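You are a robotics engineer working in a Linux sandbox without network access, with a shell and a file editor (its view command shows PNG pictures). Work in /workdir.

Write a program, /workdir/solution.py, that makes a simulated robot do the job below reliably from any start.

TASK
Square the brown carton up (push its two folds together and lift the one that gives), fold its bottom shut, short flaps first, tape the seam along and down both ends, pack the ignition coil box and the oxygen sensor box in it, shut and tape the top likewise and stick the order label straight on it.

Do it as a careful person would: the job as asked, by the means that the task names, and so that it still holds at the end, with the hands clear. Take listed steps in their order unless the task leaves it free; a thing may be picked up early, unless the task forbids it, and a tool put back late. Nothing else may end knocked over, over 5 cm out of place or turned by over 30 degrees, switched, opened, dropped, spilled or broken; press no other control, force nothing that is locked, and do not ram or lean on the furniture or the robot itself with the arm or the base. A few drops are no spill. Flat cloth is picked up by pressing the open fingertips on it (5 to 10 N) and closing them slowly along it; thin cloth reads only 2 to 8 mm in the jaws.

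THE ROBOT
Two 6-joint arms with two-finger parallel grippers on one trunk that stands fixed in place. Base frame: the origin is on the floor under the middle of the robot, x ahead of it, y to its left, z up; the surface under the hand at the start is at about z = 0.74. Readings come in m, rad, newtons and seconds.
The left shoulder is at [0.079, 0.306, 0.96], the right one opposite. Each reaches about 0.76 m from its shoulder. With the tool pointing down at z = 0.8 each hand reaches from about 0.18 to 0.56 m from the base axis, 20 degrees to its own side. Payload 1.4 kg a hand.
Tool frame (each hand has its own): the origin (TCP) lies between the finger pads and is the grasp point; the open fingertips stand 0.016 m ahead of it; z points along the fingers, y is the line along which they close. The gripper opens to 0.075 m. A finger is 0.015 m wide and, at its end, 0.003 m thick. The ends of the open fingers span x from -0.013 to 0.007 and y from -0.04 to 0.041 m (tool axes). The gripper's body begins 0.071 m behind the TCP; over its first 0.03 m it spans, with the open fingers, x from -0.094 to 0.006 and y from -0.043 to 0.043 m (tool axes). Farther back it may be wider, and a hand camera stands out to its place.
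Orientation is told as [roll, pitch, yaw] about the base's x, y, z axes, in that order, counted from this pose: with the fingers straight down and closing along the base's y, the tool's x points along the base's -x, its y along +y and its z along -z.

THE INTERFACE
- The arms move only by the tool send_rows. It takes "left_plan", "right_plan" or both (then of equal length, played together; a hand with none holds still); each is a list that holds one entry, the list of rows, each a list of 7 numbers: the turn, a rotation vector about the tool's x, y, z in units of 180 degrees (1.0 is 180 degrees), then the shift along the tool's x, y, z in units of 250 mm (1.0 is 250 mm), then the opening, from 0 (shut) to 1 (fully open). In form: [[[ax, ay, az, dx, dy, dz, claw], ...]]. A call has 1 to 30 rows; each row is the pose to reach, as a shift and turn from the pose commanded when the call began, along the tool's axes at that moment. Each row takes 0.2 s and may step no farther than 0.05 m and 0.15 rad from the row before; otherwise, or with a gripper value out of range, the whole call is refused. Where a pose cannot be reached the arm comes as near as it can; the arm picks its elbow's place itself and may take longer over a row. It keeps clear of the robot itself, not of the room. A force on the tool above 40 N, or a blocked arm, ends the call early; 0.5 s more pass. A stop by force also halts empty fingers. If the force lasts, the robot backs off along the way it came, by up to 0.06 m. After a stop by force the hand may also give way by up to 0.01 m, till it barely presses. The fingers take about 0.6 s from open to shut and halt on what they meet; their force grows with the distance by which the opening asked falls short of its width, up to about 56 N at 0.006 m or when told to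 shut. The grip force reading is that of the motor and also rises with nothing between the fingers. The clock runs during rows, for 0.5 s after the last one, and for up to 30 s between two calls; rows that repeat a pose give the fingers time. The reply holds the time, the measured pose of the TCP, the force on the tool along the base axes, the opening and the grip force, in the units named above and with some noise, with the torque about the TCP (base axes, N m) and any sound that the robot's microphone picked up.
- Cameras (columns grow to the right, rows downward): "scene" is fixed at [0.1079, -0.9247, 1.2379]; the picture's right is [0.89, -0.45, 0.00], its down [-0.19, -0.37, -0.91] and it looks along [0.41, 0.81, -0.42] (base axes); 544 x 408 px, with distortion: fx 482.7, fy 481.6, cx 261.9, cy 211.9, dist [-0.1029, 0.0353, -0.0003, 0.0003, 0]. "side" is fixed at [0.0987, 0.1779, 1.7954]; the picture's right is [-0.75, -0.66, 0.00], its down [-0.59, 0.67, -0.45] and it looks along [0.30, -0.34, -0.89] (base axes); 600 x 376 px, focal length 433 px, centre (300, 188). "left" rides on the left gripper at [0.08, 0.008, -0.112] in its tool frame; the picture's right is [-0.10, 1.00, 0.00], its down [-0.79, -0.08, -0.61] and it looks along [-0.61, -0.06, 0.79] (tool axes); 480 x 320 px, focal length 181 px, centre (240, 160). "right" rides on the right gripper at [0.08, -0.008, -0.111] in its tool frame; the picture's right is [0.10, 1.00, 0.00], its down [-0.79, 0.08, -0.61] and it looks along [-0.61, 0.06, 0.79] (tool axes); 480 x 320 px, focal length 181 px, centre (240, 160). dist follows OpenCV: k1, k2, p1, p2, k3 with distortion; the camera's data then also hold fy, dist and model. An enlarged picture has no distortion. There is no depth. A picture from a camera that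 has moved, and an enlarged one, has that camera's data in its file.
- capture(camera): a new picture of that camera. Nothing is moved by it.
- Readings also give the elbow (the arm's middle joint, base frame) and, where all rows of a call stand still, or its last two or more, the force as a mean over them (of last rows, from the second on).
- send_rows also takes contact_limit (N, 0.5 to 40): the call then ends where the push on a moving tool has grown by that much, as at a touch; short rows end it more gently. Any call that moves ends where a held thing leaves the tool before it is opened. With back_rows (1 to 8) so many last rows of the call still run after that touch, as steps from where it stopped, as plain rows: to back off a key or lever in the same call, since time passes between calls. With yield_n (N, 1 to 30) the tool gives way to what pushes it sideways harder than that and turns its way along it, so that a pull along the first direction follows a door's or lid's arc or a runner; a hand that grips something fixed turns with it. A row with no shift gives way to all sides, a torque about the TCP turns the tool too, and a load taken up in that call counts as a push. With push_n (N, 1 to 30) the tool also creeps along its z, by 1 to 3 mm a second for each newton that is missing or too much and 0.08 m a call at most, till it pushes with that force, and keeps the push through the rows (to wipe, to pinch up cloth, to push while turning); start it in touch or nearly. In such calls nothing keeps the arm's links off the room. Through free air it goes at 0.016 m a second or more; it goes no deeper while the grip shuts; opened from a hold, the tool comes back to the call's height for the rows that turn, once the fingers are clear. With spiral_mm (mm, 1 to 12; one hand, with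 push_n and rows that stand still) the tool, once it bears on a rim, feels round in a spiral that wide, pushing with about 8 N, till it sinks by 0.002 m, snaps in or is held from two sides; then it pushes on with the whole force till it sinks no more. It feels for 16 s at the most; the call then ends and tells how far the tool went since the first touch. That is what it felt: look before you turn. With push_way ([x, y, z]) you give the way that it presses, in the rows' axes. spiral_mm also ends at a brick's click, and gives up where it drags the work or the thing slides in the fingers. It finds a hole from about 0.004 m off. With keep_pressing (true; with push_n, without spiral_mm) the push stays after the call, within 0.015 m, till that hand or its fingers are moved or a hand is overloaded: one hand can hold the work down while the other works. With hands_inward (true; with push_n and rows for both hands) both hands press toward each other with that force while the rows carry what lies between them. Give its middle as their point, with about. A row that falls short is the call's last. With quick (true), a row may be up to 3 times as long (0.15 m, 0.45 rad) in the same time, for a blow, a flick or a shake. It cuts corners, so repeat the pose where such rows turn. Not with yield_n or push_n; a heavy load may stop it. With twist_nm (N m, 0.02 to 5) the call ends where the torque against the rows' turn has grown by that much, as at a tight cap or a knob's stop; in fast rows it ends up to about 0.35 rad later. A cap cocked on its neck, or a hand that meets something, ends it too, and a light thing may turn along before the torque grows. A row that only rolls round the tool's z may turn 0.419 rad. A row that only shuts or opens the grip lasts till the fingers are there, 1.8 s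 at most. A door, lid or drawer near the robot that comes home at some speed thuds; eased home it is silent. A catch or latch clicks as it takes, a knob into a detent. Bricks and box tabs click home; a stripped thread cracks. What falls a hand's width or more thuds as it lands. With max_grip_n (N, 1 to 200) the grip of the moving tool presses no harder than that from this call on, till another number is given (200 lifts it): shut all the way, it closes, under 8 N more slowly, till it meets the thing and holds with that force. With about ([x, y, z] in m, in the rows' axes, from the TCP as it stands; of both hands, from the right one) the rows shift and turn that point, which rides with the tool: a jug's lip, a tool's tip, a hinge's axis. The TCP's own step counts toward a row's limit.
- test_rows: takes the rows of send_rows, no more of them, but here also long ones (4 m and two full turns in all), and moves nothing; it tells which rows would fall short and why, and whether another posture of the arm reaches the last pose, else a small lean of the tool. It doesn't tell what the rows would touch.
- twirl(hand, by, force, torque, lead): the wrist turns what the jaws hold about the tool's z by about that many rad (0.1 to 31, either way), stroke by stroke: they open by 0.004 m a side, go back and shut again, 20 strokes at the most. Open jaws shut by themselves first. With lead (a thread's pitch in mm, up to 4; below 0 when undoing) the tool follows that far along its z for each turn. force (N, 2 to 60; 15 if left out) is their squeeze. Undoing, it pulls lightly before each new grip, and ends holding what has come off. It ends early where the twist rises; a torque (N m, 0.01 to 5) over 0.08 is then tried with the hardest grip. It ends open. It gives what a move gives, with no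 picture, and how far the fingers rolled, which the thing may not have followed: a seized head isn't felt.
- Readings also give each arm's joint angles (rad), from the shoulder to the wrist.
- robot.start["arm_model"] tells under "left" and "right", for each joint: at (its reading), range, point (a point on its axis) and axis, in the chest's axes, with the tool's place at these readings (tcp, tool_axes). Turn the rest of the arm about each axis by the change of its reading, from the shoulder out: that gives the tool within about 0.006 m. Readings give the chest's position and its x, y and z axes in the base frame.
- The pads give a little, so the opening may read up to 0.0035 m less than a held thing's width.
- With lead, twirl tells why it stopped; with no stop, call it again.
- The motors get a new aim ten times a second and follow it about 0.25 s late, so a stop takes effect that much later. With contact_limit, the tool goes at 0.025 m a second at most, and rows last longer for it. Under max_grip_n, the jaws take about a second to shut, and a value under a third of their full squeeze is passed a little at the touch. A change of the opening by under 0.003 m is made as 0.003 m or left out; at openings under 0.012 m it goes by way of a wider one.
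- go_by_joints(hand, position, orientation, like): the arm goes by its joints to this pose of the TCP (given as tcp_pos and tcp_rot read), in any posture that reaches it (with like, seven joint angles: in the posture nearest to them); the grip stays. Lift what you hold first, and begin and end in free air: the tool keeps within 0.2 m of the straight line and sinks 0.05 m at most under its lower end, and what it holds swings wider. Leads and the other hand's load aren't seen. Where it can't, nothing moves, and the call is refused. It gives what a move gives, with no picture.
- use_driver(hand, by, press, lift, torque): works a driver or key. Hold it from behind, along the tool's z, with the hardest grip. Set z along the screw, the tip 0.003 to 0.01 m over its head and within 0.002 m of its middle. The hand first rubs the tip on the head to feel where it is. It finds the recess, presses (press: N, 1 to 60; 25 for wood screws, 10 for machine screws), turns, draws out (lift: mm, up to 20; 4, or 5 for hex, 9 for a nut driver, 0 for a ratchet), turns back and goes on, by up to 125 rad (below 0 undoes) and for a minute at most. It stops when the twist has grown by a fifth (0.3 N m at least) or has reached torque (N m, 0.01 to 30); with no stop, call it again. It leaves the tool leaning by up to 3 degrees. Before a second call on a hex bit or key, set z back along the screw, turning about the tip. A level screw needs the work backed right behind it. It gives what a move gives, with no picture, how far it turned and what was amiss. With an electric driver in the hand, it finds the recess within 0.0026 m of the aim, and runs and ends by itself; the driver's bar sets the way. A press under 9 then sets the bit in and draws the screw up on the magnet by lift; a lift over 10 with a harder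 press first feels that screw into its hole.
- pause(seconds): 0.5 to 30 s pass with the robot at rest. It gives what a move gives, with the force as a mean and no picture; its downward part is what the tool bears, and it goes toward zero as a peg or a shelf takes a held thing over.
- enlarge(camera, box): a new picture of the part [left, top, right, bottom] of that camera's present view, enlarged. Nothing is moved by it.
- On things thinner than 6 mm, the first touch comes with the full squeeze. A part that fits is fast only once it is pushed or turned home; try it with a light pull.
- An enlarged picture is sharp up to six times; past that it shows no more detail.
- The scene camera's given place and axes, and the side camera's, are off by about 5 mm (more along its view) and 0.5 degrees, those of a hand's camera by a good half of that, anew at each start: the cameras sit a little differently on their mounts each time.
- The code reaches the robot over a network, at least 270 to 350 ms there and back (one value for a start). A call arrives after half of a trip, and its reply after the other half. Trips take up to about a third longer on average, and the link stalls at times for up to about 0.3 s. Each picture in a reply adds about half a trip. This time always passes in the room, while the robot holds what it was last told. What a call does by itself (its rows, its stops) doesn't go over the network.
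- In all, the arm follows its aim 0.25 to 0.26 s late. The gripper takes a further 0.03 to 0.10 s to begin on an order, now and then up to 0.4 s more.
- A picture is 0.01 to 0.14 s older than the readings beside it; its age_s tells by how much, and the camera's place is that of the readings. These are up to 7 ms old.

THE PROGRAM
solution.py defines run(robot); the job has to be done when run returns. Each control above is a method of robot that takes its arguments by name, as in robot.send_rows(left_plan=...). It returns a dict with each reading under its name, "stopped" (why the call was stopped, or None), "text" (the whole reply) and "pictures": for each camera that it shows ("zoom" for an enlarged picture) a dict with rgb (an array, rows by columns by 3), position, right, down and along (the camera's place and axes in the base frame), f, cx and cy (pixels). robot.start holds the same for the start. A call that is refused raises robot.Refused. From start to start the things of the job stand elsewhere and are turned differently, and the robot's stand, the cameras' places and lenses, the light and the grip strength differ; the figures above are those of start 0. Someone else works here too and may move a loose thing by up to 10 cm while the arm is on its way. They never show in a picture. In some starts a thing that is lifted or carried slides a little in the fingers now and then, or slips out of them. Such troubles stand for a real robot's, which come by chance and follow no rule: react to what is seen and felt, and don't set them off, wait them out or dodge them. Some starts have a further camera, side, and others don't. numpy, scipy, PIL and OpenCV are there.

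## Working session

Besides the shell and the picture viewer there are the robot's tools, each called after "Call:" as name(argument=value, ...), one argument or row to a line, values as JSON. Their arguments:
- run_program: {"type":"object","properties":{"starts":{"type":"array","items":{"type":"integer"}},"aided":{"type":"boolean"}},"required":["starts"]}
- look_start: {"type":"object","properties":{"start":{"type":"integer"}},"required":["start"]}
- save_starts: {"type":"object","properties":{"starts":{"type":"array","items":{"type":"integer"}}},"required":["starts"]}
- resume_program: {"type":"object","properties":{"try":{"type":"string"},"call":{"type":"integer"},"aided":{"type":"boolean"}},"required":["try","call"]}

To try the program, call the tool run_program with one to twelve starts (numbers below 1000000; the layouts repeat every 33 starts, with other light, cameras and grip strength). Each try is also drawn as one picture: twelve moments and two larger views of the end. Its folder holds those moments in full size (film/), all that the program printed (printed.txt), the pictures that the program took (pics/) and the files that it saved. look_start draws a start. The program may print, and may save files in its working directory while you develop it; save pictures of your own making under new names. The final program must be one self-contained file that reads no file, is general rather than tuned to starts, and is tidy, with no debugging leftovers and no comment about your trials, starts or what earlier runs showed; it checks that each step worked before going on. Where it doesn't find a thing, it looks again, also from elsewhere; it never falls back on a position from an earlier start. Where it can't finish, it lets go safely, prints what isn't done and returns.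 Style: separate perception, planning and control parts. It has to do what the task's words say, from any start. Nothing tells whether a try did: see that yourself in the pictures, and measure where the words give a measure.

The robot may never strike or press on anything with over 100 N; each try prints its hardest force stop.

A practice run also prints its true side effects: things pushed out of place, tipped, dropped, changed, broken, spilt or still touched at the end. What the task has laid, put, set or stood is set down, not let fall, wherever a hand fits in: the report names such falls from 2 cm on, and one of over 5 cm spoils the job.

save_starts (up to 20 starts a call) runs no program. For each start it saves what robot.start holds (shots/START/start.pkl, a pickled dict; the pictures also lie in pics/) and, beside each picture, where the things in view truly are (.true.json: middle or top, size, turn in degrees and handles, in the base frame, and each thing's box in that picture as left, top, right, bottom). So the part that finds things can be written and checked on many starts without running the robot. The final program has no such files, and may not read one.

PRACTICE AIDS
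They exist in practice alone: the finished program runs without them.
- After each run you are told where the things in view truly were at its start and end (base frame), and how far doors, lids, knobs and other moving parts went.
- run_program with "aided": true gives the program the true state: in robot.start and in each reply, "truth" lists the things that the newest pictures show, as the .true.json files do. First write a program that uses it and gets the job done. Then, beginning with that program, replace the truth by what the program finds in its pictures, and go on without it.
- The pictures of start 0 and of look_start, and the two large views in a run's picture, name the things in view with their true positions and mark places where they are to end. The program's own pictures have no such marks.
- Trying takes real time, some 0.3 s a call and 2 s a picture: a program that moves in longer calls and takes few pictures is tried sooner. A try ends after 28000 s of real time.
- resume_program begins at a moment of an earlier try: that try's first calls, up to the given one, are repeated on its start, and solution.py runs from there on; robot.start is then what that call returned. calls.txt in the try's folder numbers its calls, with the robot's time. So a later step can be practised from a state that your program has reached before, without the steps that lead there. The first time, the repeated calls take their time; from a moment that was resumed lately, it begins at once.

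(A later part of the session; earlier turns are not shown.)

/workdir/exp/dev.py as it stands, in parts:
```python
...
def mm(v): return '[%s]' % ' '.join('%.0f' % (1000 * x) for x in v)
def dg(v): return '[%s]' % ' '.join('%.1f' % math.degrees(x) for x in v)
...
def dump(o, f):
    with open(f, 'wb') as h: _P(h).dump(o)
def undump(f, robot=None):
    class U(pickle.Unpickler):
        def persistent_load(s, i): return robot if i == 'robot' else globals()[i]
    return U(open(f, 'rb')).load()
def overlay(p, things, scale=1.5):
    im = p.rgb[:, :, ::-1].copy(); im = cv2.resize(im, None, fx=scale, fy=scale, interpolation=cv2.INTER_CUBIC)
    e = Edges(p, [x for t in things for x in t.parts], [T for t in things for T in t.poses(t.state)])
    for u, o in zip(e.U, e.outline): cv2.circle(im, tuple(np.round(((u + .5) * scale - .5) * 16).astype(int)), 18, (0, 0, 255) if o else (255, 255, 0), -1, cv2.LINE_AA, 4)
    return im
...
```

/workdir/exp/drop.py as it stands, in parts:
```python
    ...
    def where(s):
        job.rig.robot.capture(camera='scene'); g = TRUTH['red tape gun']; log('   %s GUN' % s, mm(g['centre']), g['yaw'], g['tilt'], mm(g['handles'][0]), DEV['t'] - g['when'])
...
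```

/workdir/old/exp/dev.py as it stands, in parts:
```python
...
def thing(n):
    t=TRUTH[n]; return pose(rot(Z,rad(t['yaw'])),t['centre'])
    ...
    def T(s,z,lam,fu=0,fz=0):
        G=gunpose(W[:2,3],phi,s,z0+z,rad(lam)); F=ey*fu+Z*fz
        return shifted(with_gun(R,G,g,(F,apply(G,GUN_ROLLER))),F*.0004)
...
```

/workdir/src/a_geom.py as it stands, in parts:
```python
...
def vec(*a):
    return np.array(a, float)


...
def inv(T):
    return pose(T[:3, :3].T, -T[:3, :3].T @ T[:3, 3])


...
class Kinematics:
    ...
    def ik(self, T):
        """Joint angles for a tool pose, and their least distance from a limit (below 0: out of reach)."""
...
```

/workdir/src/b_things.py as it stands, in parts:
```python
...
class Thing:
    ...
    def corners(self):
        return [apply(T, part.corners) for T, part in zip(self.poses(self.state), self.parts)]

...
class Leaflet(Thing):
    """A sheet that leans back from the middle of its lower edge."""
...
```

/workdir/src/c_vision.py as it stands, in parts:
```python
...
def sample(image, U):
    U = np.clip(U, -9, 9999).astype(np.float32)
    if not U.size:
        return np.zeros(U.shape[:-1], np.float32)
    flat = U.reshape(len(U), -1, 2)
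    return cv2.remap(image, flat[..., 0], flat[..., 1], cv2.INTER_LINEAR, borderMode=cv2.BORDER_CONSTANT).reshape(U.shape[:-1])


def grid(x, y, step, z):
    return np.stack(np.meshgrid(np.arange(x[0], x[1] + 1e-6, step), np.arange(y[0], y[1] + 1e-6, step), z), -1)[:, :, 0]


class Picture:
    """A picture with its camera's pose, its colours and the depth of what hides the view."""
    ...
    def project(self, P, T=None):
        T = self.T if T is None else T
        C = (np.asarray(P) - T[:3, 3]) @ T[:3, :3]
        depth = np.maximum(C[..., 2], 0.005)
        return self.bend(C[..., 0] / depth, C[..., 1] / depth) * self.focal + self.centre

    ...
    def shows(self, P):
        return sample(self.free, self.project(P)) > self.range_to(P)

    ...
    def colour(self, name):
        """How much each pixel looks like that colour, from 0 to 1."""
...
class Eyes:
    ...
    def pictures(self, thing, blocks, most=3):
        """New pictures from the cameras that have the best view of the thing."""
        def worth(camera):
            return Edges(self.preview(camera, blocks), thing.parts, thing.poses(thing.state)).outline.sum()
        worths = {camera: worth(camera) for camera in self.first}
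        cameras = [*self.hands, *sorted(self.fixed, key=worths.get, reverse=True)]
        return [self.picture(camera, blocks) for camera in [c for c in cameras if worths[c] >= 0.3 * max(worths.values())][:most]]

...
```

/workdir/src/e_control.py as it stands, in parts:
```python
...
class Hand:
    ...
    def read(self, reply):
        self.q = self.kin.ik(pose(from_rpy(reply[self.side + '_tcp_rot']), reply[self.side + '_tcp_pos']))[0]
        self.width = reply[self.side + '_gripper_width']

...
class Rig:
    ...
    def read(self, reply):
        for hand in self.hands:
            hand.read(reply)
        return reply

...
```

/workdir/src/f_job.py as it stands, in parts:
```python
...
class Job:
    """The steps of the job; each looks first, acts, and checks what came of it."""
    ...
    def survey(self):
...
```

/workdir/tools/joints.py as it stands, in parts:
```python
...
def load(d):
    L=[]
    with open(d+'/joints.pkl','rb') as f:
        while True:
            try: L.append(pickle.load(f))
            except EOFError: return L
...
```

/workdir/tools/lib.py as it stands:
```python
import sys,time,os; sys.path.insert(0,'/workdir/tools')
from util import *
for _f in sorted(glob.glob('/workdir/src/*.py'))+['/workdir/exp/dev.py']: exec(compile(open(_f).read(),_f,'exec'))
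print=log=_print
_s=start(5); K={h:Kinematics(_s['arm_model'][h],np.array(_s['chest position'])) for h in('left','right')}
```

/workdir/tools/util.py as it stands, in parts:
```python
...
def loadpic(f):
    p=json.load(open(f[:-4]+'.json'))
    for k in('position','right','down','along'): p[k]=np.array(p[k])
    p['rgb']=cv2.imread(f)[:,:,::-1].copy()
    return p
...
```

View /tmp/v3.jpg

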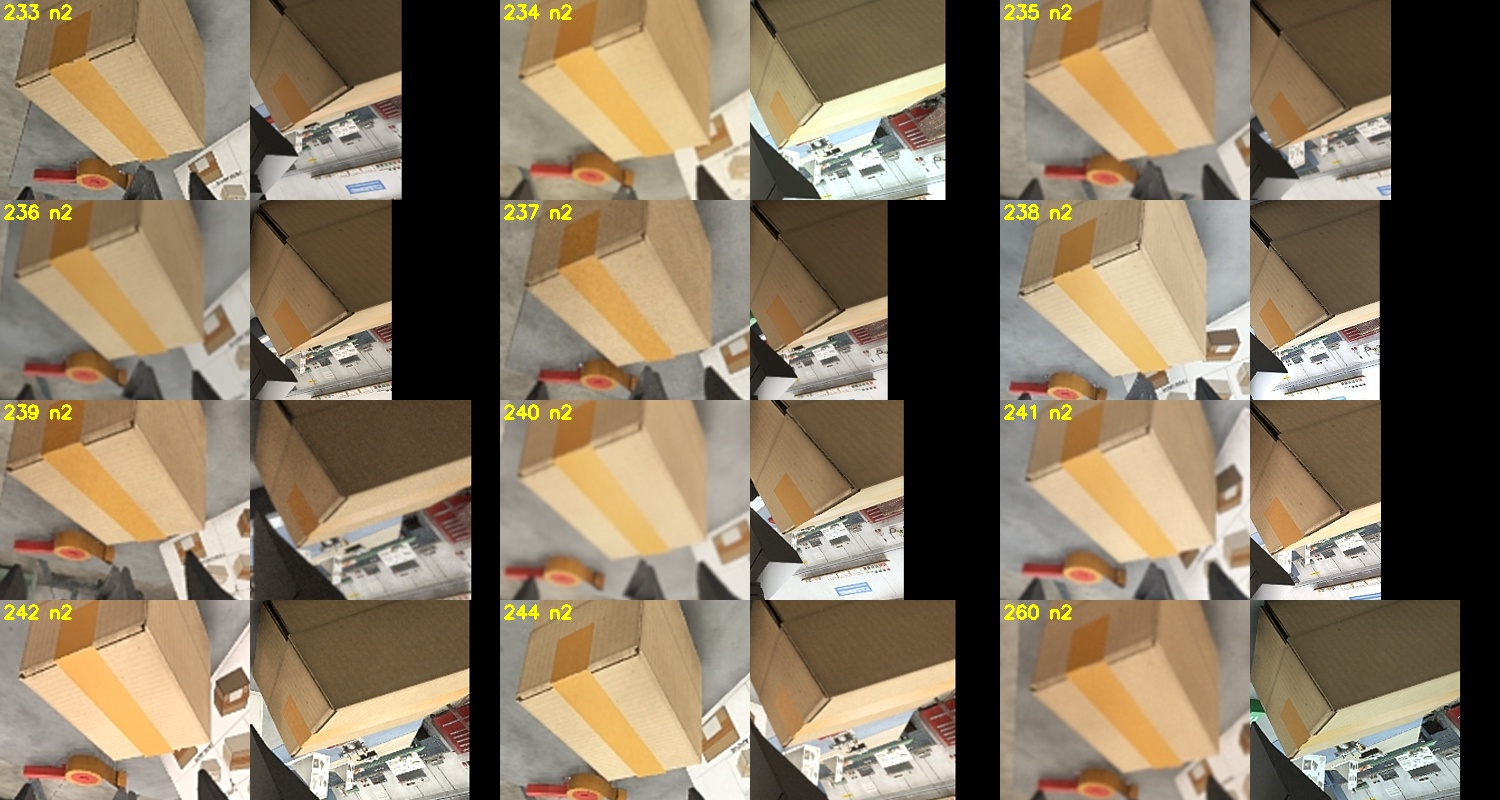

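```bash
cd /workdir
sed -n '/^class Picture/,/^def first_hit/p;/^def likely_places/,/^def table_edge/p' src/c_vision.py; ls runs/074_start235/pics/*.png | head -16 | xargs -n1 basename | tr '\n' ' '; cat tools/util.py | head -20; cat runs/074_start235/pics/000_left.json
```

```text
class Picture:
    """A picture with its camera's pose, its colours and the depth of what hides the view."""

    def __init__(self, data, camera):
        self.camera, self.rgb, self.arm, self.grey = camera, data['rgb'], None, None
        u, _, v = np.linalg.svd(np.column_stack([data['right'], data['down'], data['along']]))
        self.told = self.T = pose(u @ v, data['position'])
        self.focal = vec(data['f'], data.get('fy', data['f']))
        self.centre = vec(data['cx'], data['cy']) - 0.5
        self.dist = data.get('dist', [0] * 5)
        self.size = self.rgb.shape[1::-1]
        r, g, b = cv2.split(np.log(cv2.GaussianBlur(self.rgb.astype(np.float32), (0, 0), 0.6) + 12))
        self.light, self.warm, self.green = (r + g + b) / 3, r - b, g - (r + b) / 2
        self.free = np.full(self.light.shape, 9, np.float32)
        self.maps = {}

    def bend(self, x, y):
        k1, k2, p1, p2, k3 = self.dist
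        r = np.minimum(x * x + y * y, 1.5)
        g = 1 + k1 * r + k2 * r * r + k3 * r ** 3
        return np.stack([x * g + 2 * p1 * x * y + p2 * (r + 2 * x * x), y * g + p1 * (r + 2 * y * y) + 2 * p2 * x * y], -1)

    def project(self, P, T=None):
        T = self.T if T is None else T
        C = (np.asarray(P) - T[:3, 3]) @ T[:3, :3]
        depth = np.maximum(C[..., 2], 0.005)
        return self.bend(C[..., 0] / depth, C[..., 1] / depth) * self.focal + self.centre

    def rays(self, U):
        want = p = (U - self.centre) / self.focal
        for _ in range(3):
            p = p + want - self.bend(p[..., 0], p[..., 1])
        D = np.concatenate([p, np.ones_like(p[..., :1])], -1) @ self.T[:3, :3].T
        return D / np.linalg.norm(D, axis=-1, keepdims=True)

    def range_to(self, P):
        return np.linalg.norm(P - self.T[:3, 3], axis=-1)

    def shows(self, P):
        return sample(self.free, self.project(P)) > self.range_to(P)

    def hide(self, balls, blocks):
        """Notes how far the view reaches before it meets one of these."""
        w, h = self.size[0] // 4, self.size[1] // 4
        U = (np.stack(np.meshgrid(np.arange(w), np.arange(h)), -1) + 0.5) * self.size / (w, h) - 0.5
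        rays, offset = self.rays(U.reshape(-1, 2)), balls[:, :3] - self.T[:3, 3]
        along = rays @ offset.T
        inside = balls[:, 3] ** 2 - (offset ** 2).sum(1) + along ** 2
        depth = np.where((inside > 0) & (along > 0), along - np.sqrt(np.abs(inside)), 9).min(-1)
        depth = np.min([depth] + [block.depth(self.T[:3, 3], rays) for block in blocks], 0).reshape(h, w).astype(np.float32)
        self.free = cv2.erode(cv2.resize(depth, self.size, interpolation=cv2.INTER_NEAREST), np.ones((5, 5)),
                              borderType=cv2.BORDER_CONSTANT, borderValue=0)

    def table_colour(self):
        """Brightness and hue of the commonest colour where the table lies, if enough of it shows."""
        P = grid((0.33, 0.7), (-0.6, 0.35), 0.01, TABLE).reshape(-1, 3)
        U = self.project(P[self.shows(P)])
        if len(U) < 50:
            return []
        C = np.column_stack([sample(c, U) for c in (self.light, self.warm, self.green)])
        C = C[((C > (np.percentile(C[:, 0], 80) - 0.6, -0.16, -0.05)) & (C < (5.48, 0.29, 0.07))).all(1)]
        return [np.median(C[C[:, 1] < np.percentile(C[:, 1], 15) + 0.1], 0)] if len(C) >= 200 else []

    def colour(self, name):
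        """How much each pixel looks like that colour, from 0 to 1."""
        if name not in self.maps:
            light, warm, green = self.light - self.grey[0], self.warm - self.grey[1], self.green - self.grey[2]
            self.maps[name] = {
                'brown': lambda: ramp_up(warm, 0.09, 0.24) * ramp_up(green / np.maximum(warm, 0.2), -0.2, -0.1),
                'red': lambda: ramp_up(warm / 2 - green, 0.12, 0.32) * ramp_up(green / np.maximum(warm, 0.2), -0.1, -0.25),
                'blue': lambda: ramp_up(-warm, 0.12, 0.32) * ramp_up(green + warm / 2, 0.05, -0.03),
                'green': lambda: ramp_up(green - np.abs(warm) / 5, 0.04, 0.15),
                'white': lambda: ramp_up(light, 0.05, 0.25) * ramp_up(np.abs(warm + self.grey[1] / 2), 0.27, 0.17) * ramp_up(np.abs(green), 0.12, 0.06),
            }[name]().astype(np.float32)
        return self.maps[name]


def first_hit(picture, U, parts, poses):
def likely_places(thing, pictures, count=3):
    """Places over the table where a patch of the first part's colour and size shows."""
    patch = thing.patch()
    P = grid((0.12, 0.95), (-0.85, 0.5), 0.01, patch[:, 2].mean())
    seen = [p.shows(P) for p in pictures]
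    share = sum(sample(p.colour(thing.parts[0].colour), p.project(P)) * s for p, s in zip(pictures, seen)) / (sum(seen) + 0.5)
    size = np.linalg.norm(patch[:, :2].std(0)) / 0.025
    blob = cv2.GaussianBlur(share ** 2, (0, 0), size) - cv2.GaussianBlur(share ** 2, (0, 0), 2 * size)
    peaks = np.where(blob >= cv2.dilate(blob, np.ones((11, 11))), blob, -1).ravel()
    return P.reshape(-1, 3)[np.argsort(-peaks)[:count], :2], apply(inv(thing.frame), patch.mean(0))


def search(thing, pictures):
    """Puts the thing where its outline fits the pictures best, anywhere on the table."""
    places, middle = likely_places(thing, pictures)
    margin = 0.03 * np.linalg.norm(np.ptp(np.vstack(thing.corners()), axis=0)) + 0.003
    shifts = grid(both(5 * margin), both(5 * margin), margin, 0).reshape(-1, 1, 3)
    best = -np.inf, thing.state
    for place in places:
        for yaw in np.radians(thing.yaws):
            state = np.r_[place - (rot(Z, yaw) @ middle)[:2], yaw, thing.state[3:]]
            poses, score = thing.poses(state), np.zeros(len(shifts))
            for picture in (p for p in pictures if p.shows(vec(*place, TABLE + middle[2]) + 2 * shifts).any()):
                edges = Edges(picture, thing.parts, poses, unseen_too=True)
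                chosen = np.flatnonzero(edges.outline)[::edges.outline.sum() // 50 + 1]
                for name in set(edges.colour[chosen]):
                    rows = chosen[edges.colour[chosen] == name]
                    P, out = edges.points(poses)[rows] + shifts, edges.out[rows] * margin
                    inside, outside = (sample(picture.colour(name), picture.project(P + s * out)) for s in (-1, 1))
                    score += ((inside - outside * 0.8 - 0.1) * picture.shows(P)).sum(1) / len(chosen)
            if score.max() > best[0]:
                state[:2] += shifts[score.argmax(), 0, :2]
                best = score.max(), state
    thing.state = best[1]


def table_edge(pictures, things):
000_left.png 000_right.png 000_scene.png 000_side.png 006_scene.png 007_right.png 008_left.png 009_side.png 013_scene.png 014_right.png 015_left.png 016_side.png 020_scene.png 021_right.png 022_left.png 023_side.png import json,glob,pickle,numpy as np,cv2,sys
sys.path.insert(0,'/workdir/tools')
from mont import mont
def loadpic(f):
    p=json.load(open(f[:-4]+'.json'))
    for k in('position','right','down','along'): p[k]=np.array(p[k])
    p['rgb']=cv2.imread(f)[:,:,::-1].copy()
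    return p
def proj(p,P):
    d=np.asarray(P,float)-p['position']
    z=d@p['along']; x=d@p['right']/z; y=d@p['down']/z
    if 'dist' in p:
        k1,k2,p1,p2,k3=p['dist']; r=x*x+y*y; g=1+k1*r+k2*r*r+k3*r**3
        x,y=x*g+2*p1*x*y+p2*(r+2*x*x),y*g+p1*(r+2*y*y)+2*p2*x*y
    u=np.stack([p['f']*x+p['cx']-0.5,p.get('fy',p['f'])*y+p['cy']-0.5],-1)
    u[z<=0.01]=-1e4
    return u
def ortho(p,z=0.74,x0=0.0,x1=1.0,y0=-0.8,y1=0.6,res=0.003):
    xs=np.arange(x1,x0,-res); ys=np.arange(y1,y0,-res)
    X,Y=np.meshgrid(xs,ys,indexing='ij')
{"position": [0.2947, 0.2879, 1.0664], "right": [0.0969, 0.9952, 0.0088], "down": [0.785, -0.0819, 0.6141], "along": [0.6119, -0.0526, -0.7892], "f": 181.3, "cx": 240.0, "cy": 160.0, "age_s": 0.038}
```

Call:
save_starts(
  starts=[235],
)

```text
shots/235: start.pkl, pics/000_scene.true.json, pics/000_right.true.json, pics/000_left.true.json, pics/000_side.true.json
```

```bash
cd /workdir && cat > tools/resurvey.py <<'E'
"""resurvey.py RUN START [first pic idx]: replays the survey's pictures of a clean run"""
exec(open('/workdir/tools/lib.py').read())
run_,n=sys.argv[1:3]; F=sorted(glob.glob('/workdir/runs/%s_start%s/pics/*.png'%(run_,n))); F=[f for f in F if '/000_' not in f][int(sys.argv[3]) if len(sys.argv)>3 else 0:]
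class R:
    start=pickle.load(open('/workdir/shots/%s/start.pkl'%n,'rb'))
    def capture(s,camera):
        f=F.pop(0); assert camera in f; return {'pictures':{camera:loadpic(f)}}
job=Job(R())
def travel(hand,aim,blocks):
    f=[f for f in F[:4] if hand.side in f][0]; hand.q=hand.ordered=hand.kin.ik(Picture(loadpic(f),'').told@inv(job.eyes.mounts[hand.side]))[0]
job.rig.travel=travel; job.rig.relax=lambda h:0
_fit=fit; IM=[]
def fit(things,spreads,pictures,doubt):
    s0=things[0].state.copy(); r=_fit(things,spreads,pictures,doubt)
    print(things[0].name,mm(s0[:2]),dg(s0[2:3]),'->',mm(things[0].state[:2]),dg(things[0].state[2:3]),' '.join('%s%d/%d'%(p.camera[:2],f,k) for p,f,k in zip(pictures,*r[2].sum(1))))
    if things[0] is job.leaflet and not IM:
        IM.append(1); cv2.imwrite('/tmp/lf.jpg',np.vstack([np.hstack([cv2.resize(overlay(p,things),(400,270),interpolation=cv2.INTER_AREA) for p in pictures[:4]]),np.hstack([cv2.resize(np.dstack([p.colour('white')*255]*3),(400,270)) for p in pictures[:4]])]))
    return r
try: job.survey()
except Setback as e: print(e)
E
OMP_NUM_THREADS=1 python3 tools/resurvey.py 074 235; python3 -c "
import pickle; print(pickle.load(open('tools/layouts.pkl','rb'))[4]['things']['leaflet'])"
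```

```text
carton [390 -45] [-15.0] -> [384 -46] [-11.4] sc60/77 ri47/47 le108/108 si74/74 sc60/77 ri46/46 le43/43 si44/44
ignition coil box [350 204] [15.0] -> [357 202] [16.0] sc51/51 ri0/0 le20/20 si0/0 sc51/51 ri11/16 le0/0 si27/27
oxygen sensor box [554 150] [15.0] -> [555 153] [10.3] sc31/31 ri7/10 le18/19 si12/12 sc31/31 ri8/12 le20/20 si25/25
order label [591 261] [30.0] -> [598 267] [25.7] sc38/38 ri8/8 le23/23 si27/27 sc38/38 ri12/12 le13/13 si27/27
tape gun [522 -373] [15.0] -> [526 -378] [14.0] sc42/45 ri59/61 le29/29 si61/61 sc42/45 ri67/70 le36/37 si47/47
leaflet [785 -352] [20.0] -> [795 -366] [21.2] sc47/74 ri5/33 le18/32 si20/53 sc47/74 ri19/45 le8/40 si20/53
leaflet [785 -352] [20.0] -> [793 -366] [21.2] sc47/74 ri19/45 le8/40 si21/53 sc44/71 ri19/55 le12/30 si22/53
leaflet [785 -352] [20.0] -> [795 -367] [21.2] sc44/71 ri19/55 le12/30 si22/53 sc47/74 ri15/45 le15/37 si22/53
the leaflet is not to be seen
[ 0.73548357 -0.15456528  0.07816726][ WARN:0@9.493] global loadsave.cpp:1063 imwrite_ Unsupported depth image for selected encoder is fallbacked to CV_8U.
```

View /tmp/lf.jpg

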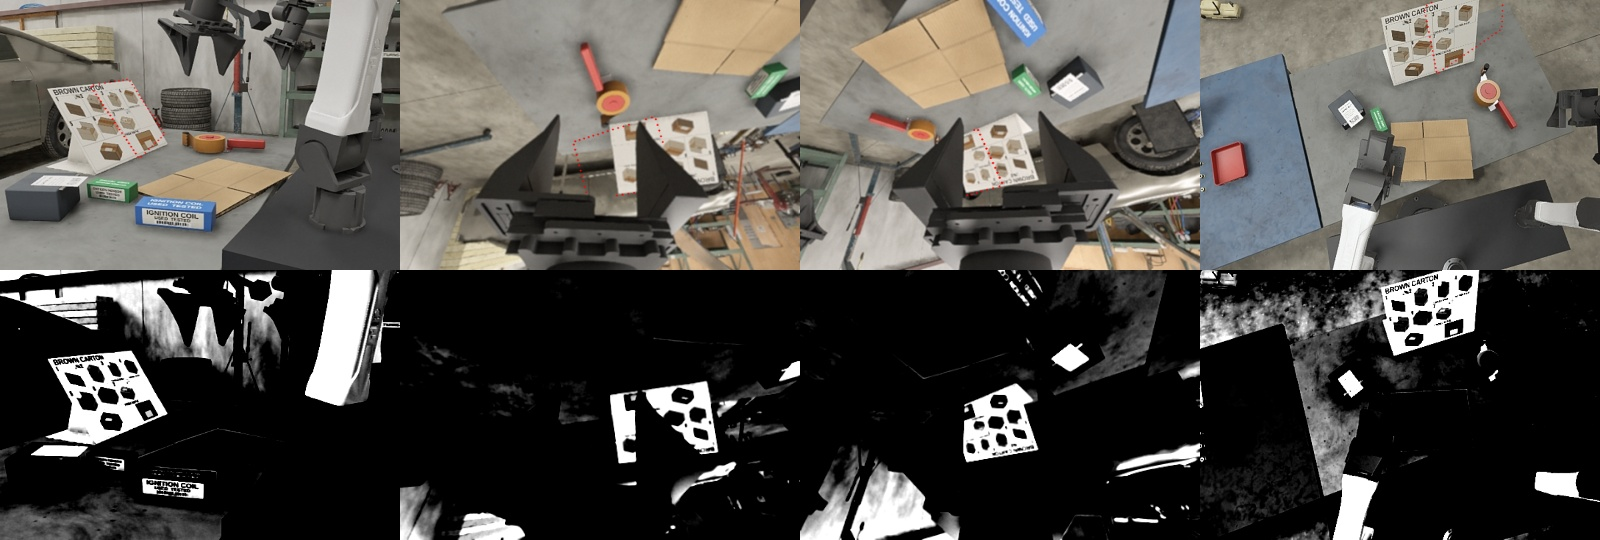

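```bash
cd /workdir && cat > /tmp/lf.py <<'E'
import sys; sys.argv=['x','074','235']
s=open('/workdir/tools/resurvey.py').read().split('try: job.survey()')[0]; exec(s)
_lp=likely_places
def likely_places(thing,pictures,count=3):
    r=_lp(thing,pictures,6)
    if thing is job.leaflet: print('cands',[mm(p) for p in r[0]],r[1]); dump(pictures,'/tmp/lf235.pkl')
    return r[0][:count],r[1]
try: job.survey()
except Setback as e: print(e)
E
OMP_NUM_THREADS=1 python3 /tmp/lf.py 2>&1 | grep cands; ls -d runs/0[67]*_start* | wc -l; ls runs/0[67]*_start*/m006.pkl | wc -l; grep -l "NO leaflet" runs/0[67]*/log.txt | wc -l; grep -h "not to be seen" runs/0[67]*/log.txt | cut -d'[' -f1 | sed 's/.*: //' | sort | uniq -c
```

```text
cands ['[950 -270]', '[120 -850]', '[520 270]', '[270 400]', '[950 500]', '[770 -850]'] [0.077 0.    0.132]
cands ['[950 -270]', '[120 -680]', '[520 280]', '[250 400]', '[950 500]', '[780 -850]'] [0.077 0.    0.132]
cands ['[950 -270]', '[120 -570]', '[260 -850]', '[530 240]', '[240 420]', '[950 500]'] [0.077 0.    0.132]
115
86
1
      1 FAILED Setback('the order label is not to be seen') 
      2 PRINT test the tape gun is not to be seen
     78 the carton is not to be seen 
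     18 the ignition coil box is not to be seen 
     21 the order label is not to be seen 
     12 the oxygen sensor box is not to be seen 
    153 the tape gun is not to be seen 
```

```bash
cd /workdir && cat > /tmp/lf2.py <<'E'
exec(open('/workdir/tools/lib.py').read())
def cands(thing,pictures):
    patch = thing.patch(); out=[]
    P = grid((0.12, 0.95), (-0.85, 0.5), 0.01, patch[:, 2].mean())
    seen = [p.shows(P) for p in pictures]
    share = sum(sample(p.colour(thing.parts[0].colour), p.project(P)) * s for p, s in zip(pictures, seen)) / (sum(seen) + 0.5)
    size = np.linalg.norm(patch[:, :2].std(0)) / 0.025
    for b,k in ((cv2.BORDER_DEFAULT,99),(cv2.BORDER_CONSTANT,99),(cv2.BORDER_CONSTANT,6)):
        s=min(size,k); blob = cv2.GaussianBlur(share ** 2, (0, 0), s,borderType=b) - cv2.GaussianBlur(share ** 2, (0, 0), 2 * s,borderType=b)
        peaks = np.where(blob >= cv2.dilate(blob, np.ones((11, 11))), blob, -1).ravel()
        out.append(np.abs(P.reshape(-1, 3)[np.argsort(-peaks)[:3], :2]-patch.mean(0)[:2]).max(1).min())
    return out
R={}
for d in sorted(glob.glob('/workdir/runs/0[67]*_start*')):
    if not os.path.exists(d+'/m007.pkl'): continue
    try: things,_,pictures,*_=undump(d+'/m007.pkl')
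    except Exception as e: continue
    if len(things)<6: continue
    for t in things:
        try: R.setdefault(t.name,[]).append(cands(t,pictures))
        except Exception: pass
for k,v in R.items():
    t=[t for t in things if t.name==k][0]; print(k,len(v),'reach %.3f'%(5*(0.03*np.linalg.norm(np.ptp(np.vstack(t.corners()),axis=0))+.003)),np.percentile(v,(50,95,100),axis=0).T.round(3).tolist())
l=Leaflet(); l.state=vec(.73,-.155,.078); print(cands(l,undump('/tmp/lf235.pkl')))
E
OMP_NUM_THREADS=1 python3 /tmp/lf2.py
```

```text
carton 79 reach 0.104 [[0.061, 0.068, 0.069], [0.061, 0.068, 0.069], [0.062, 0.068, 0.069]]
ignition coil box 79 reach 0.045 [[0.041, 0.051, 0.053], [0.041, 0.052, 0.327], [0.041, 0.052, 0.327]]
oxygen sensor box 79 reach 0.037 [[0.026, 0.038, 0.04], [0.026, 0.038, 0.04], [0.026, 0.038, 0.04]]
order label 79 reach 0.049 [[0.004, 0.009, 0.01], [0.004, 0.009, 0.01], [0.004, 0.009, 0.01]]
tape gun 37 reach 0.066 [[0.027, 0.044, 0.045], [0.027, 0.044, 0.045], [0.027, 0.044, 0.045]]
leaflet 79 reach 0.094 [[0.105, 0.12, 0.146], [0.102, 0.111, 0.115], [0.123, 0.134, 0.136]]
[np.float64(0.14355013877897937), np.float64(0.1109752118226161), np.float64(0.13097521182261612)]
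```

```bash
cd /workdir && python3 - <<'E'
s=open('/tmp/lf2.py').read()
s=s.replace("((cv2.BORDER_DEFAULT,99),(cv2.BORDER_CONSTANT,99),(cv2.BORDER_CONSTANT,6))","((cv2.BORDER_REPLICATE,1),(cv2.BORDER_REPLICATE,1.3),(cv2.BORDER_REPLICATE,1.6),(cv2.BORDER_REPLICATE,2))").replace("s=min(size,k)","s=size*k").replace("(50,95,100)","(50,100)")
open('/tmp/lf2.py','w').write(s)
E
OMP_NUM_THREADS=1 python3 /tmp/lf2.py
```

```text
carton 79 reach 0.104 [[0.061, 0.069], [0.005, 0.029], [0.004, 0.009], [0.005, 0.018]]
ignition coil box 79 reach 0.045 [[0.041, 0.053], [0.025, 0.051], [0.018, 0.337], [0.012, 0.347]]
oxygen sensor box 79 reach 0.037 [[0.026, 0.04], [0.015, 0.038], [0.009, 0.022], [0.008, 0.021]]
order label 79 reach 0.049 [[0.004, 0.01], [0.004, 0.007], [0.004, 0.007], [0.004, 0.217]]
tape gun 37 reach 0.066 [[0.027, 0.045], [0.025, 0.044], [0.024, 0.044], [0.024, 0.044]]
leaflet 79 reach 0.094 [[0.105, 0.138], [0.075, 0.146], [0.056, 0.162], [0.07, 0.162]]
[np.float64(0.12097521182261611), np.float64(0.14355013877897937), np.float64(0.14355013877897937), np.float64(0.14355013877897937)]
```

```bash
cd /workdir && cmp solution.py old/solution_074.py && echo same && wc -l solution.py src/*.py && ls
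```

```text
same
  2327 solution.py
   181 src/a_geom.py
   346 src/b_things.py
   491 src/c_vision.py
   243 src/d_plan.py
   255 src/d_strokes.py
   160 src/e_control.py
   643 src/f_job.py
  4646 total
__pycache__
exp
old
pics
runs
shots
solution.py
src
start0
tools
view
```

Call:
run_program(
  starts=[243,245,246,247,248,249,250,251,252,253,254,255],
)

```text
start 243: the program ran to its end; ended at 1146 s after 439 calls; force stops 0; side effects: none; picture: runs/076_start243/film.png
truly, at the start (base frame, m): brown carton middle [0.387, -0.095, 0.742], turned -59.0 degrees; ignition coil box middle [0.308, 0.173, 0.762], turned -70.0 degrees; brown carton inside top [0.349, -0.119, 0.818], turned -59.0 degrees; oxygen sensor box middle [0.479, 0.096, 0.76], turned 153.0 degrees; order label middle [0.441, 0.274, 0.815], turned -61.0 degrees; brown carton front bottom flap middle [0.311, -0.142, 0.742], turned to 0.0 degrees (shut 90.0, open 0.0); brown carton left bottom flap middle [0.299, -0.114, 0.748], turned to 0.0 degrees (shut 90.0, open 0.0); brown carton back bottom flap middle [0.389, -0.27, 0.751], turned to 0.0 degrees (shut 90.0, open 0.0); brown carton left wall middle [0.372, -0.07, 0.748], turned to 2.0 degrees (shut 90.0, open 0.0); brown carton back wall middle [0.465, -0.224, 0.751], turned to 178.0 degrees (shut 90.0, open 0.0); brown carton right bottom flap middle [0.408, -0.293, 0.744], turned to -0.0 degrees (shut 90.0, open 0.0); brown carton right wall middle [0.481, -0.249, 0.744], turned to 2.0 degrees (shut 90.0, open 0.0); brown carton front top flap middle [0.463, -0.049, 0.742], turned to 0.0 degrees (shut 90.0, open 0.0); brown carton left top flap middle [0.444, -0.026, 0.748], turned to 0.0 degrees (shut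 90.0, open 0.0); brown carton back top flap middle [0.541, -0.177, 0.751], turned to 0.0 degrees (shut 90.0, open 0.0); brown carton right top flap middle [0.553, -0.205, 0.744], turned to -0.0 degrees (shut 90.0, open 0.0)
truly, at the end (base frame, m): brown carton middle [0.468, -0.052, 0.792], turned -40.0 degrees; order label middle [0.391, -0.14, 0.845], turned -131.0 degrees; brown carton back top flap middle [0.396, -0.141, 0.843], turned to 90.2 degrees (shut 90.0, open 0.0); brown carton back wall middle [0.371, -0.171, 0.792], turned to 91.0 degrees (shut 90.0, open 0.0); brown carton right top flap middle [0.472, -0.156, 0.839], turned to 89.9 degrees (shut 90.0, open 0.0); brown carton left top flap middle [0.368, -0.066, 0.839], turned to 89.9 degrees (shut 90.0, open 0.0); brown carton front top flap middle [0.444, -0.081, 0.843], turned to 90.2 degrees (shut 90.0, open 0.0); brown carton right wall middle [0.501, -0.18, 0.792], turned to 89.0 degrees (shut 90.0, open 0.0); brown carton left wall middle [0.338, -0.042, 0.792], turned to 89.0 degrees (shut 90.0, open 0.0); label feeder middle [0.47, 0.29, 0.777], turned -61.0 degrees; red tape gun middle [0.581, -0.455, 0.769], turned 6.0 degrees
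truly, parts that move: brown carton front bottom flap turns from 90 (shut) to 0 (open) degrees: 0 at the start, -0.1 to 90.3 on the way, 90 at the end; brown carton left bottom flap turns from 90 (shut) to 0 (open) degrees: 0 at the start, 0 to 135.2 on the way, 89.7 at the end; brown carton back bottom flap turns from 90 (shut) to 0 (open) degrees: 0 at the start, -11.3 to 90.3 on the way, 90 at the end; brown carton left wall turns from 90 (shut) to 0 (open) degrees: 2 at the start, 2 to 135 on the way, 89 at the end; brown carton back wall turns from 90 (shut) to 0 (open) degrees: 178 at the start, 45 to 178 on the way, 91 at the end; brown carton right bottom flap turns from 90 (shut) to 0 (open) degrees: -0 at the start, -0 to 136 on the way, 89.7 at the end; brown carton right wall turns from 90 (shut) to 0 (open) degrees: 2 at the start, 2 to 135 on the way, 89 at the end; brown carton front top flap turns from 90 (shut) to 0 (open) degrees: 0 at the start, -9.9 to 90.3 on the way, 90.2 at the end
The carton is packed, taped and labelled.

start 245: the program ran to its end; ended at 1184 s after 454 calls; force stops 1, the hardest at 40 N; side effects: none; picture: runs/076_start245/film.png
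truly, at the start (base frame, m): ignition coil box middle [0.435, 0.171, 0.762], turned 11.0 degrees; brown carton inside top [0.46, -0.084, 0.818], turned -90.0 degrees; oxygen sensor box middle [0.605, 0.104, 0.76], turned -152.0 degrees; order label middle [0.606, 0.229, 0.815], turned -90.0 degrees; brown carton back bottom flap middle [0.415, -0.234, 0.751], turned to 0.0 degrees (shut 90.0, open 0.0); brown carton right bottom flap middle [0.419, -0.264, 0.744], turned to -0.0 degrees (shut 90.0, open 0.0); brown carton front bottom flap middle [0.416, -0.084, 0.742], turned to 0.0 degrees (shut 90.0, open 0.0); brown carton left bottom flap middle [0.42, -0.054, 0.748], turned to 0.0 degrees (shut 90.0, open 0.0); brown carton back wall middle [0.504, -0.235, 0.751], turned to 178.0 degrees (shut 90.0, open 0.0); brown carton right wall middle [0.504, -0.265, 0.744], turned to 2.0 degrees (shut 90.0, open 0.0); brown carton left wall middle [0.505, -0.055, 0.748], turned to 2.0 degrees (shut 90.0, open 0.0); brown carton back top flap middle [0.593, -0.235, 0.751], turned to 0.0 degrees (shut 90.0, open 0.0); brown carton right top flap middle [0.589, -0.265, 0.744], turned to -0.0 degrees (shut 90.0, open 0.0); brown carton front top flap middle [0.594, -0.085, 0.742], turned to 0.0 degrees (shut 90.0, open 0.0); brown carton left top flap middle [0.59, -0.055, 0.748], turned to 0.0 degrees (shut 90.0, open 0.0); label feeder middle [0.639, 0.229, 0.777], turned -90.0 degrees
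truly, at the end (base frame, m): brown carton middle [0.467, -0.058, 0.792], turned -41.0 degrees; order label middle [0.394, -0.145, 0.845], turned -130.0 degrees; brown carton back top flap middle [0.393, -0.147, 0.843], turned to 90.2 degrees (shut 90.0, open 0.0); brown carton back wall middle [0.368, -0.176, 0.792], turned to 90.9 degrees (shut 90.0, open 0.0); brown carton right top flap middle [0.469, -0.162, 0.839], turned to 89.9 degrees (shut 90.0, open 0.0); brown carton left top flap middle [0.366, -0.072, 0.839], turned to 89.9 degrees (shut 90.0, open 0.0); brown carton front top flap middle [0.442, -0.087, 0.843], turned to 90.2 degrees (shut 90.0, open 0.0); brown carton right wall middle [0.498, -0.186, 0.792], turned to 89.1 degrees (shut 90.0, open 0.0); brown carton left wall middle [0.336, -0.047, 0.792], turned to 89.1 degrees (shut 90.0, open 0.0); red tape gun middle [0.524, -0.509, 0.769], turned 4.0 degrees; label feeder middle [0.639, 0.229, 0.777], turned -90.0 degrees
truly, parts that move: brown carton back bottom flap turns from 90 (shut) to 0 (open) degrees: 0 at the start, -10.9 to 90.3 on the way, 90 at the end; brown carton right bottom flap turns from 90 (shut) to 0 (open) degrees: -0 at the start, -0 to 136 on the way, 89.7 at the end; brown carton front bottom flap turns from 90 (shut) to 0 (open) degrees: 0 at the start, 0 to 90.3 on the way, 90 at the end; brown carton left bottom flap turns from 90 (shut) to 0 (open) degrees: 0 at the start, 0 to 133.1 on the way, 89.7 at the end; brown carton back wall turns from 90 (shut) to 0 (open) degrees: 178 at the start, 45 to 178 on the way, 90.9 at the end; brown carton right wall turns from 90 (shut) to 0 (open) degrees: 2 at the start, 2 to 135 on the way, 89.1 at the end; brown carton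 left wall turns from 90 (shut) to 0 (open) degrees: 2 at the start, 2 to 135 on the way, 89.1 at the end; brown carton back top flap turns from 90 (shut) to 0 (open) degrees: 0 at the start, -0.3 to 90.3 on the way, 90.2 at the end
Trying to square the carton up: stopped in row 21 (left hand): the force on the tool passed its limit at 40 N (the readings are from after the stop); the commanded pose is now the measured one
The carton is packed, taped and labelled.

start 246: the program ran to its end; ended at 1142 s after 436 calls; force stops 0; side effects: none; picture: runs/076_start246/film.png
truly, at the start (base frame, m): ignition coil box middle [0.289, 0.035, 0.762], turned -91.0 degrees; brown carton inside top [0.448, -0.116, 0.818], turned -96.0 degrees; oxygen sensor box middle [0.422, 0.164, 0.76], turned -53.0 degrees; order label middle [0.624, 0.151, 0.815], turned -68.0 degrees; brown carton front bottom flap middle [0.404, -0.111, 0.742], turned to 0.0 degrees (shut 90.0, open 0.0); brown carton left bottom flap middle [0.411, -0.082, 0.748], turned to 0.0 degrees (shut 90.0, open 0.0); brown carton back bottom flap middle [0.389, -0.261, 0.751], turned to 0.0 degrees (shut 90.0, open 0.0); brown carton right bottom flap middle [0.39, -0.291, 0.744], turned to -0.0 degrees (shut 90.0, open 0.0); brown carton left wall middle [0.495, -0.09, 0.748], turned to 2.0 degrees (shut 90.0, open 0.0); brown carton back wall middle [0.478, -0.269, 0.751], turned to 178.0 degrees (shut 90.0, open 0.0); brown carton right wall middle [0.475, -0.299, 0.744], turned to 2.0 degrees (shut 90.0, open 0.0); brown carton left top flap middle [0.58, -0.098, 0.748], turned to 0.0 degrees (shut 90.0, open 0.0); brown carton front top flap middle [0.581, -0.129, 0.742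], turned to 0.0 degrees (shut 90.0, open 0.0); brown carton back top flap middle [0.566, -0.278, 0.751], turned to 0.0 degrees (shut 90.0, open 0.0); brown carton right top flap middle [0.559, -0.307, 0.744], turned to -0.0 degrees (shut 90.0, open 0.0); label feeder middle [0.654, 0.163, 0.777], turned -68.0 degrees
truly, at the end (base frame, m): brown carton middle [0.464, -0.053, 0.792], turned -40.0 degrees; order label middle [0.386, -0.143, 0.845], turned -130.0 degrees; brown carton back top flap middle [0.391, -0.143, 0.843], turned to 90.2 degrees (shut 90.0, open 0.0); brown carton back wall middle [0.367, -0.172, 0.792], turned to 90.5 degrees (shut 90.0, open 0.0); brown carton right top flap middle [0.468, -0.157, 0.839], turned to 89.9 degrees (shut 90.0, open 0.0); brown carton left top flap middle [0.363, -0.069, 0.839], turned to 89.9 degrees (shut 90.0, open 0.0); brown carton front top flap middle [0.44, -0.083, 0.843], turned to 90.2 degrees (shut 90.0, open 0.0); brown carton right wall middle [0.498, -0.181, 0.792], turned to 89.5 degrees (shut 90.0, open 0.0); brown carton left wall middle [0.333, -0.045, 0.792], turned to 89.5 degrees (shut 90.0, open 0.0); brown carton back bottom flap middle [0.391, -0.143, 0.742], turned to 90.0 degrees (shut 90.0, open 0.0); label feeder middle [0.654, 0.163, 0.777], turned -68.0 degrees; red tape gun middle [0.527, -0.58, 0.769], turned 5.0 degrees
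truly, parts that move: brown carton front bottom flap turns from 90 (shut) to 0 (open) degrees: 0 at the start, -0.1 to 90.3 on the way, 90 at the end; brown carton left bottom flap turns from 90 (shut) to 0 (open) degrees: 0 at the start, 0 to 134.6 on the way, 89.7 at the end; brown carton back bottom flap turns from 90 (shut) to 0 (open) degrees: 0 at the start, -11.4 to 90.3 on the way, 90 at the end; brown carton right bottom flap turns from 90 (shut) to 0 (open) degrees: -0 at the start, -0 to 135.5 on the way, 89.7 at the end; brown carton left wall turns from 90 (shut) to 0 (open) degrees: 2 at the start, 2 to 135 on the way, 89.5 at the end; brown carton back wall turns from 90 (shut) to 0 (open) degrees: 178 at the start, 45 to 178 on the way, 90.5 at the end; brown carton right wall turns from 90 (shut) to 0 (open) degrees: 2 at the start, 2 to 135 on the way, 89.5 at the end; brown carton left top flap turns from 90 (shut) to 0 (open) degrees: 0 at the start, 0 to 127.2 on the way, 89.9 at the end
The carton is packed, taped and labelled.

start 247: the program ran to its end; ended at 1196 s after 445 calls; force stops 0; side effects: none; picture: runs/076_start247/film.png
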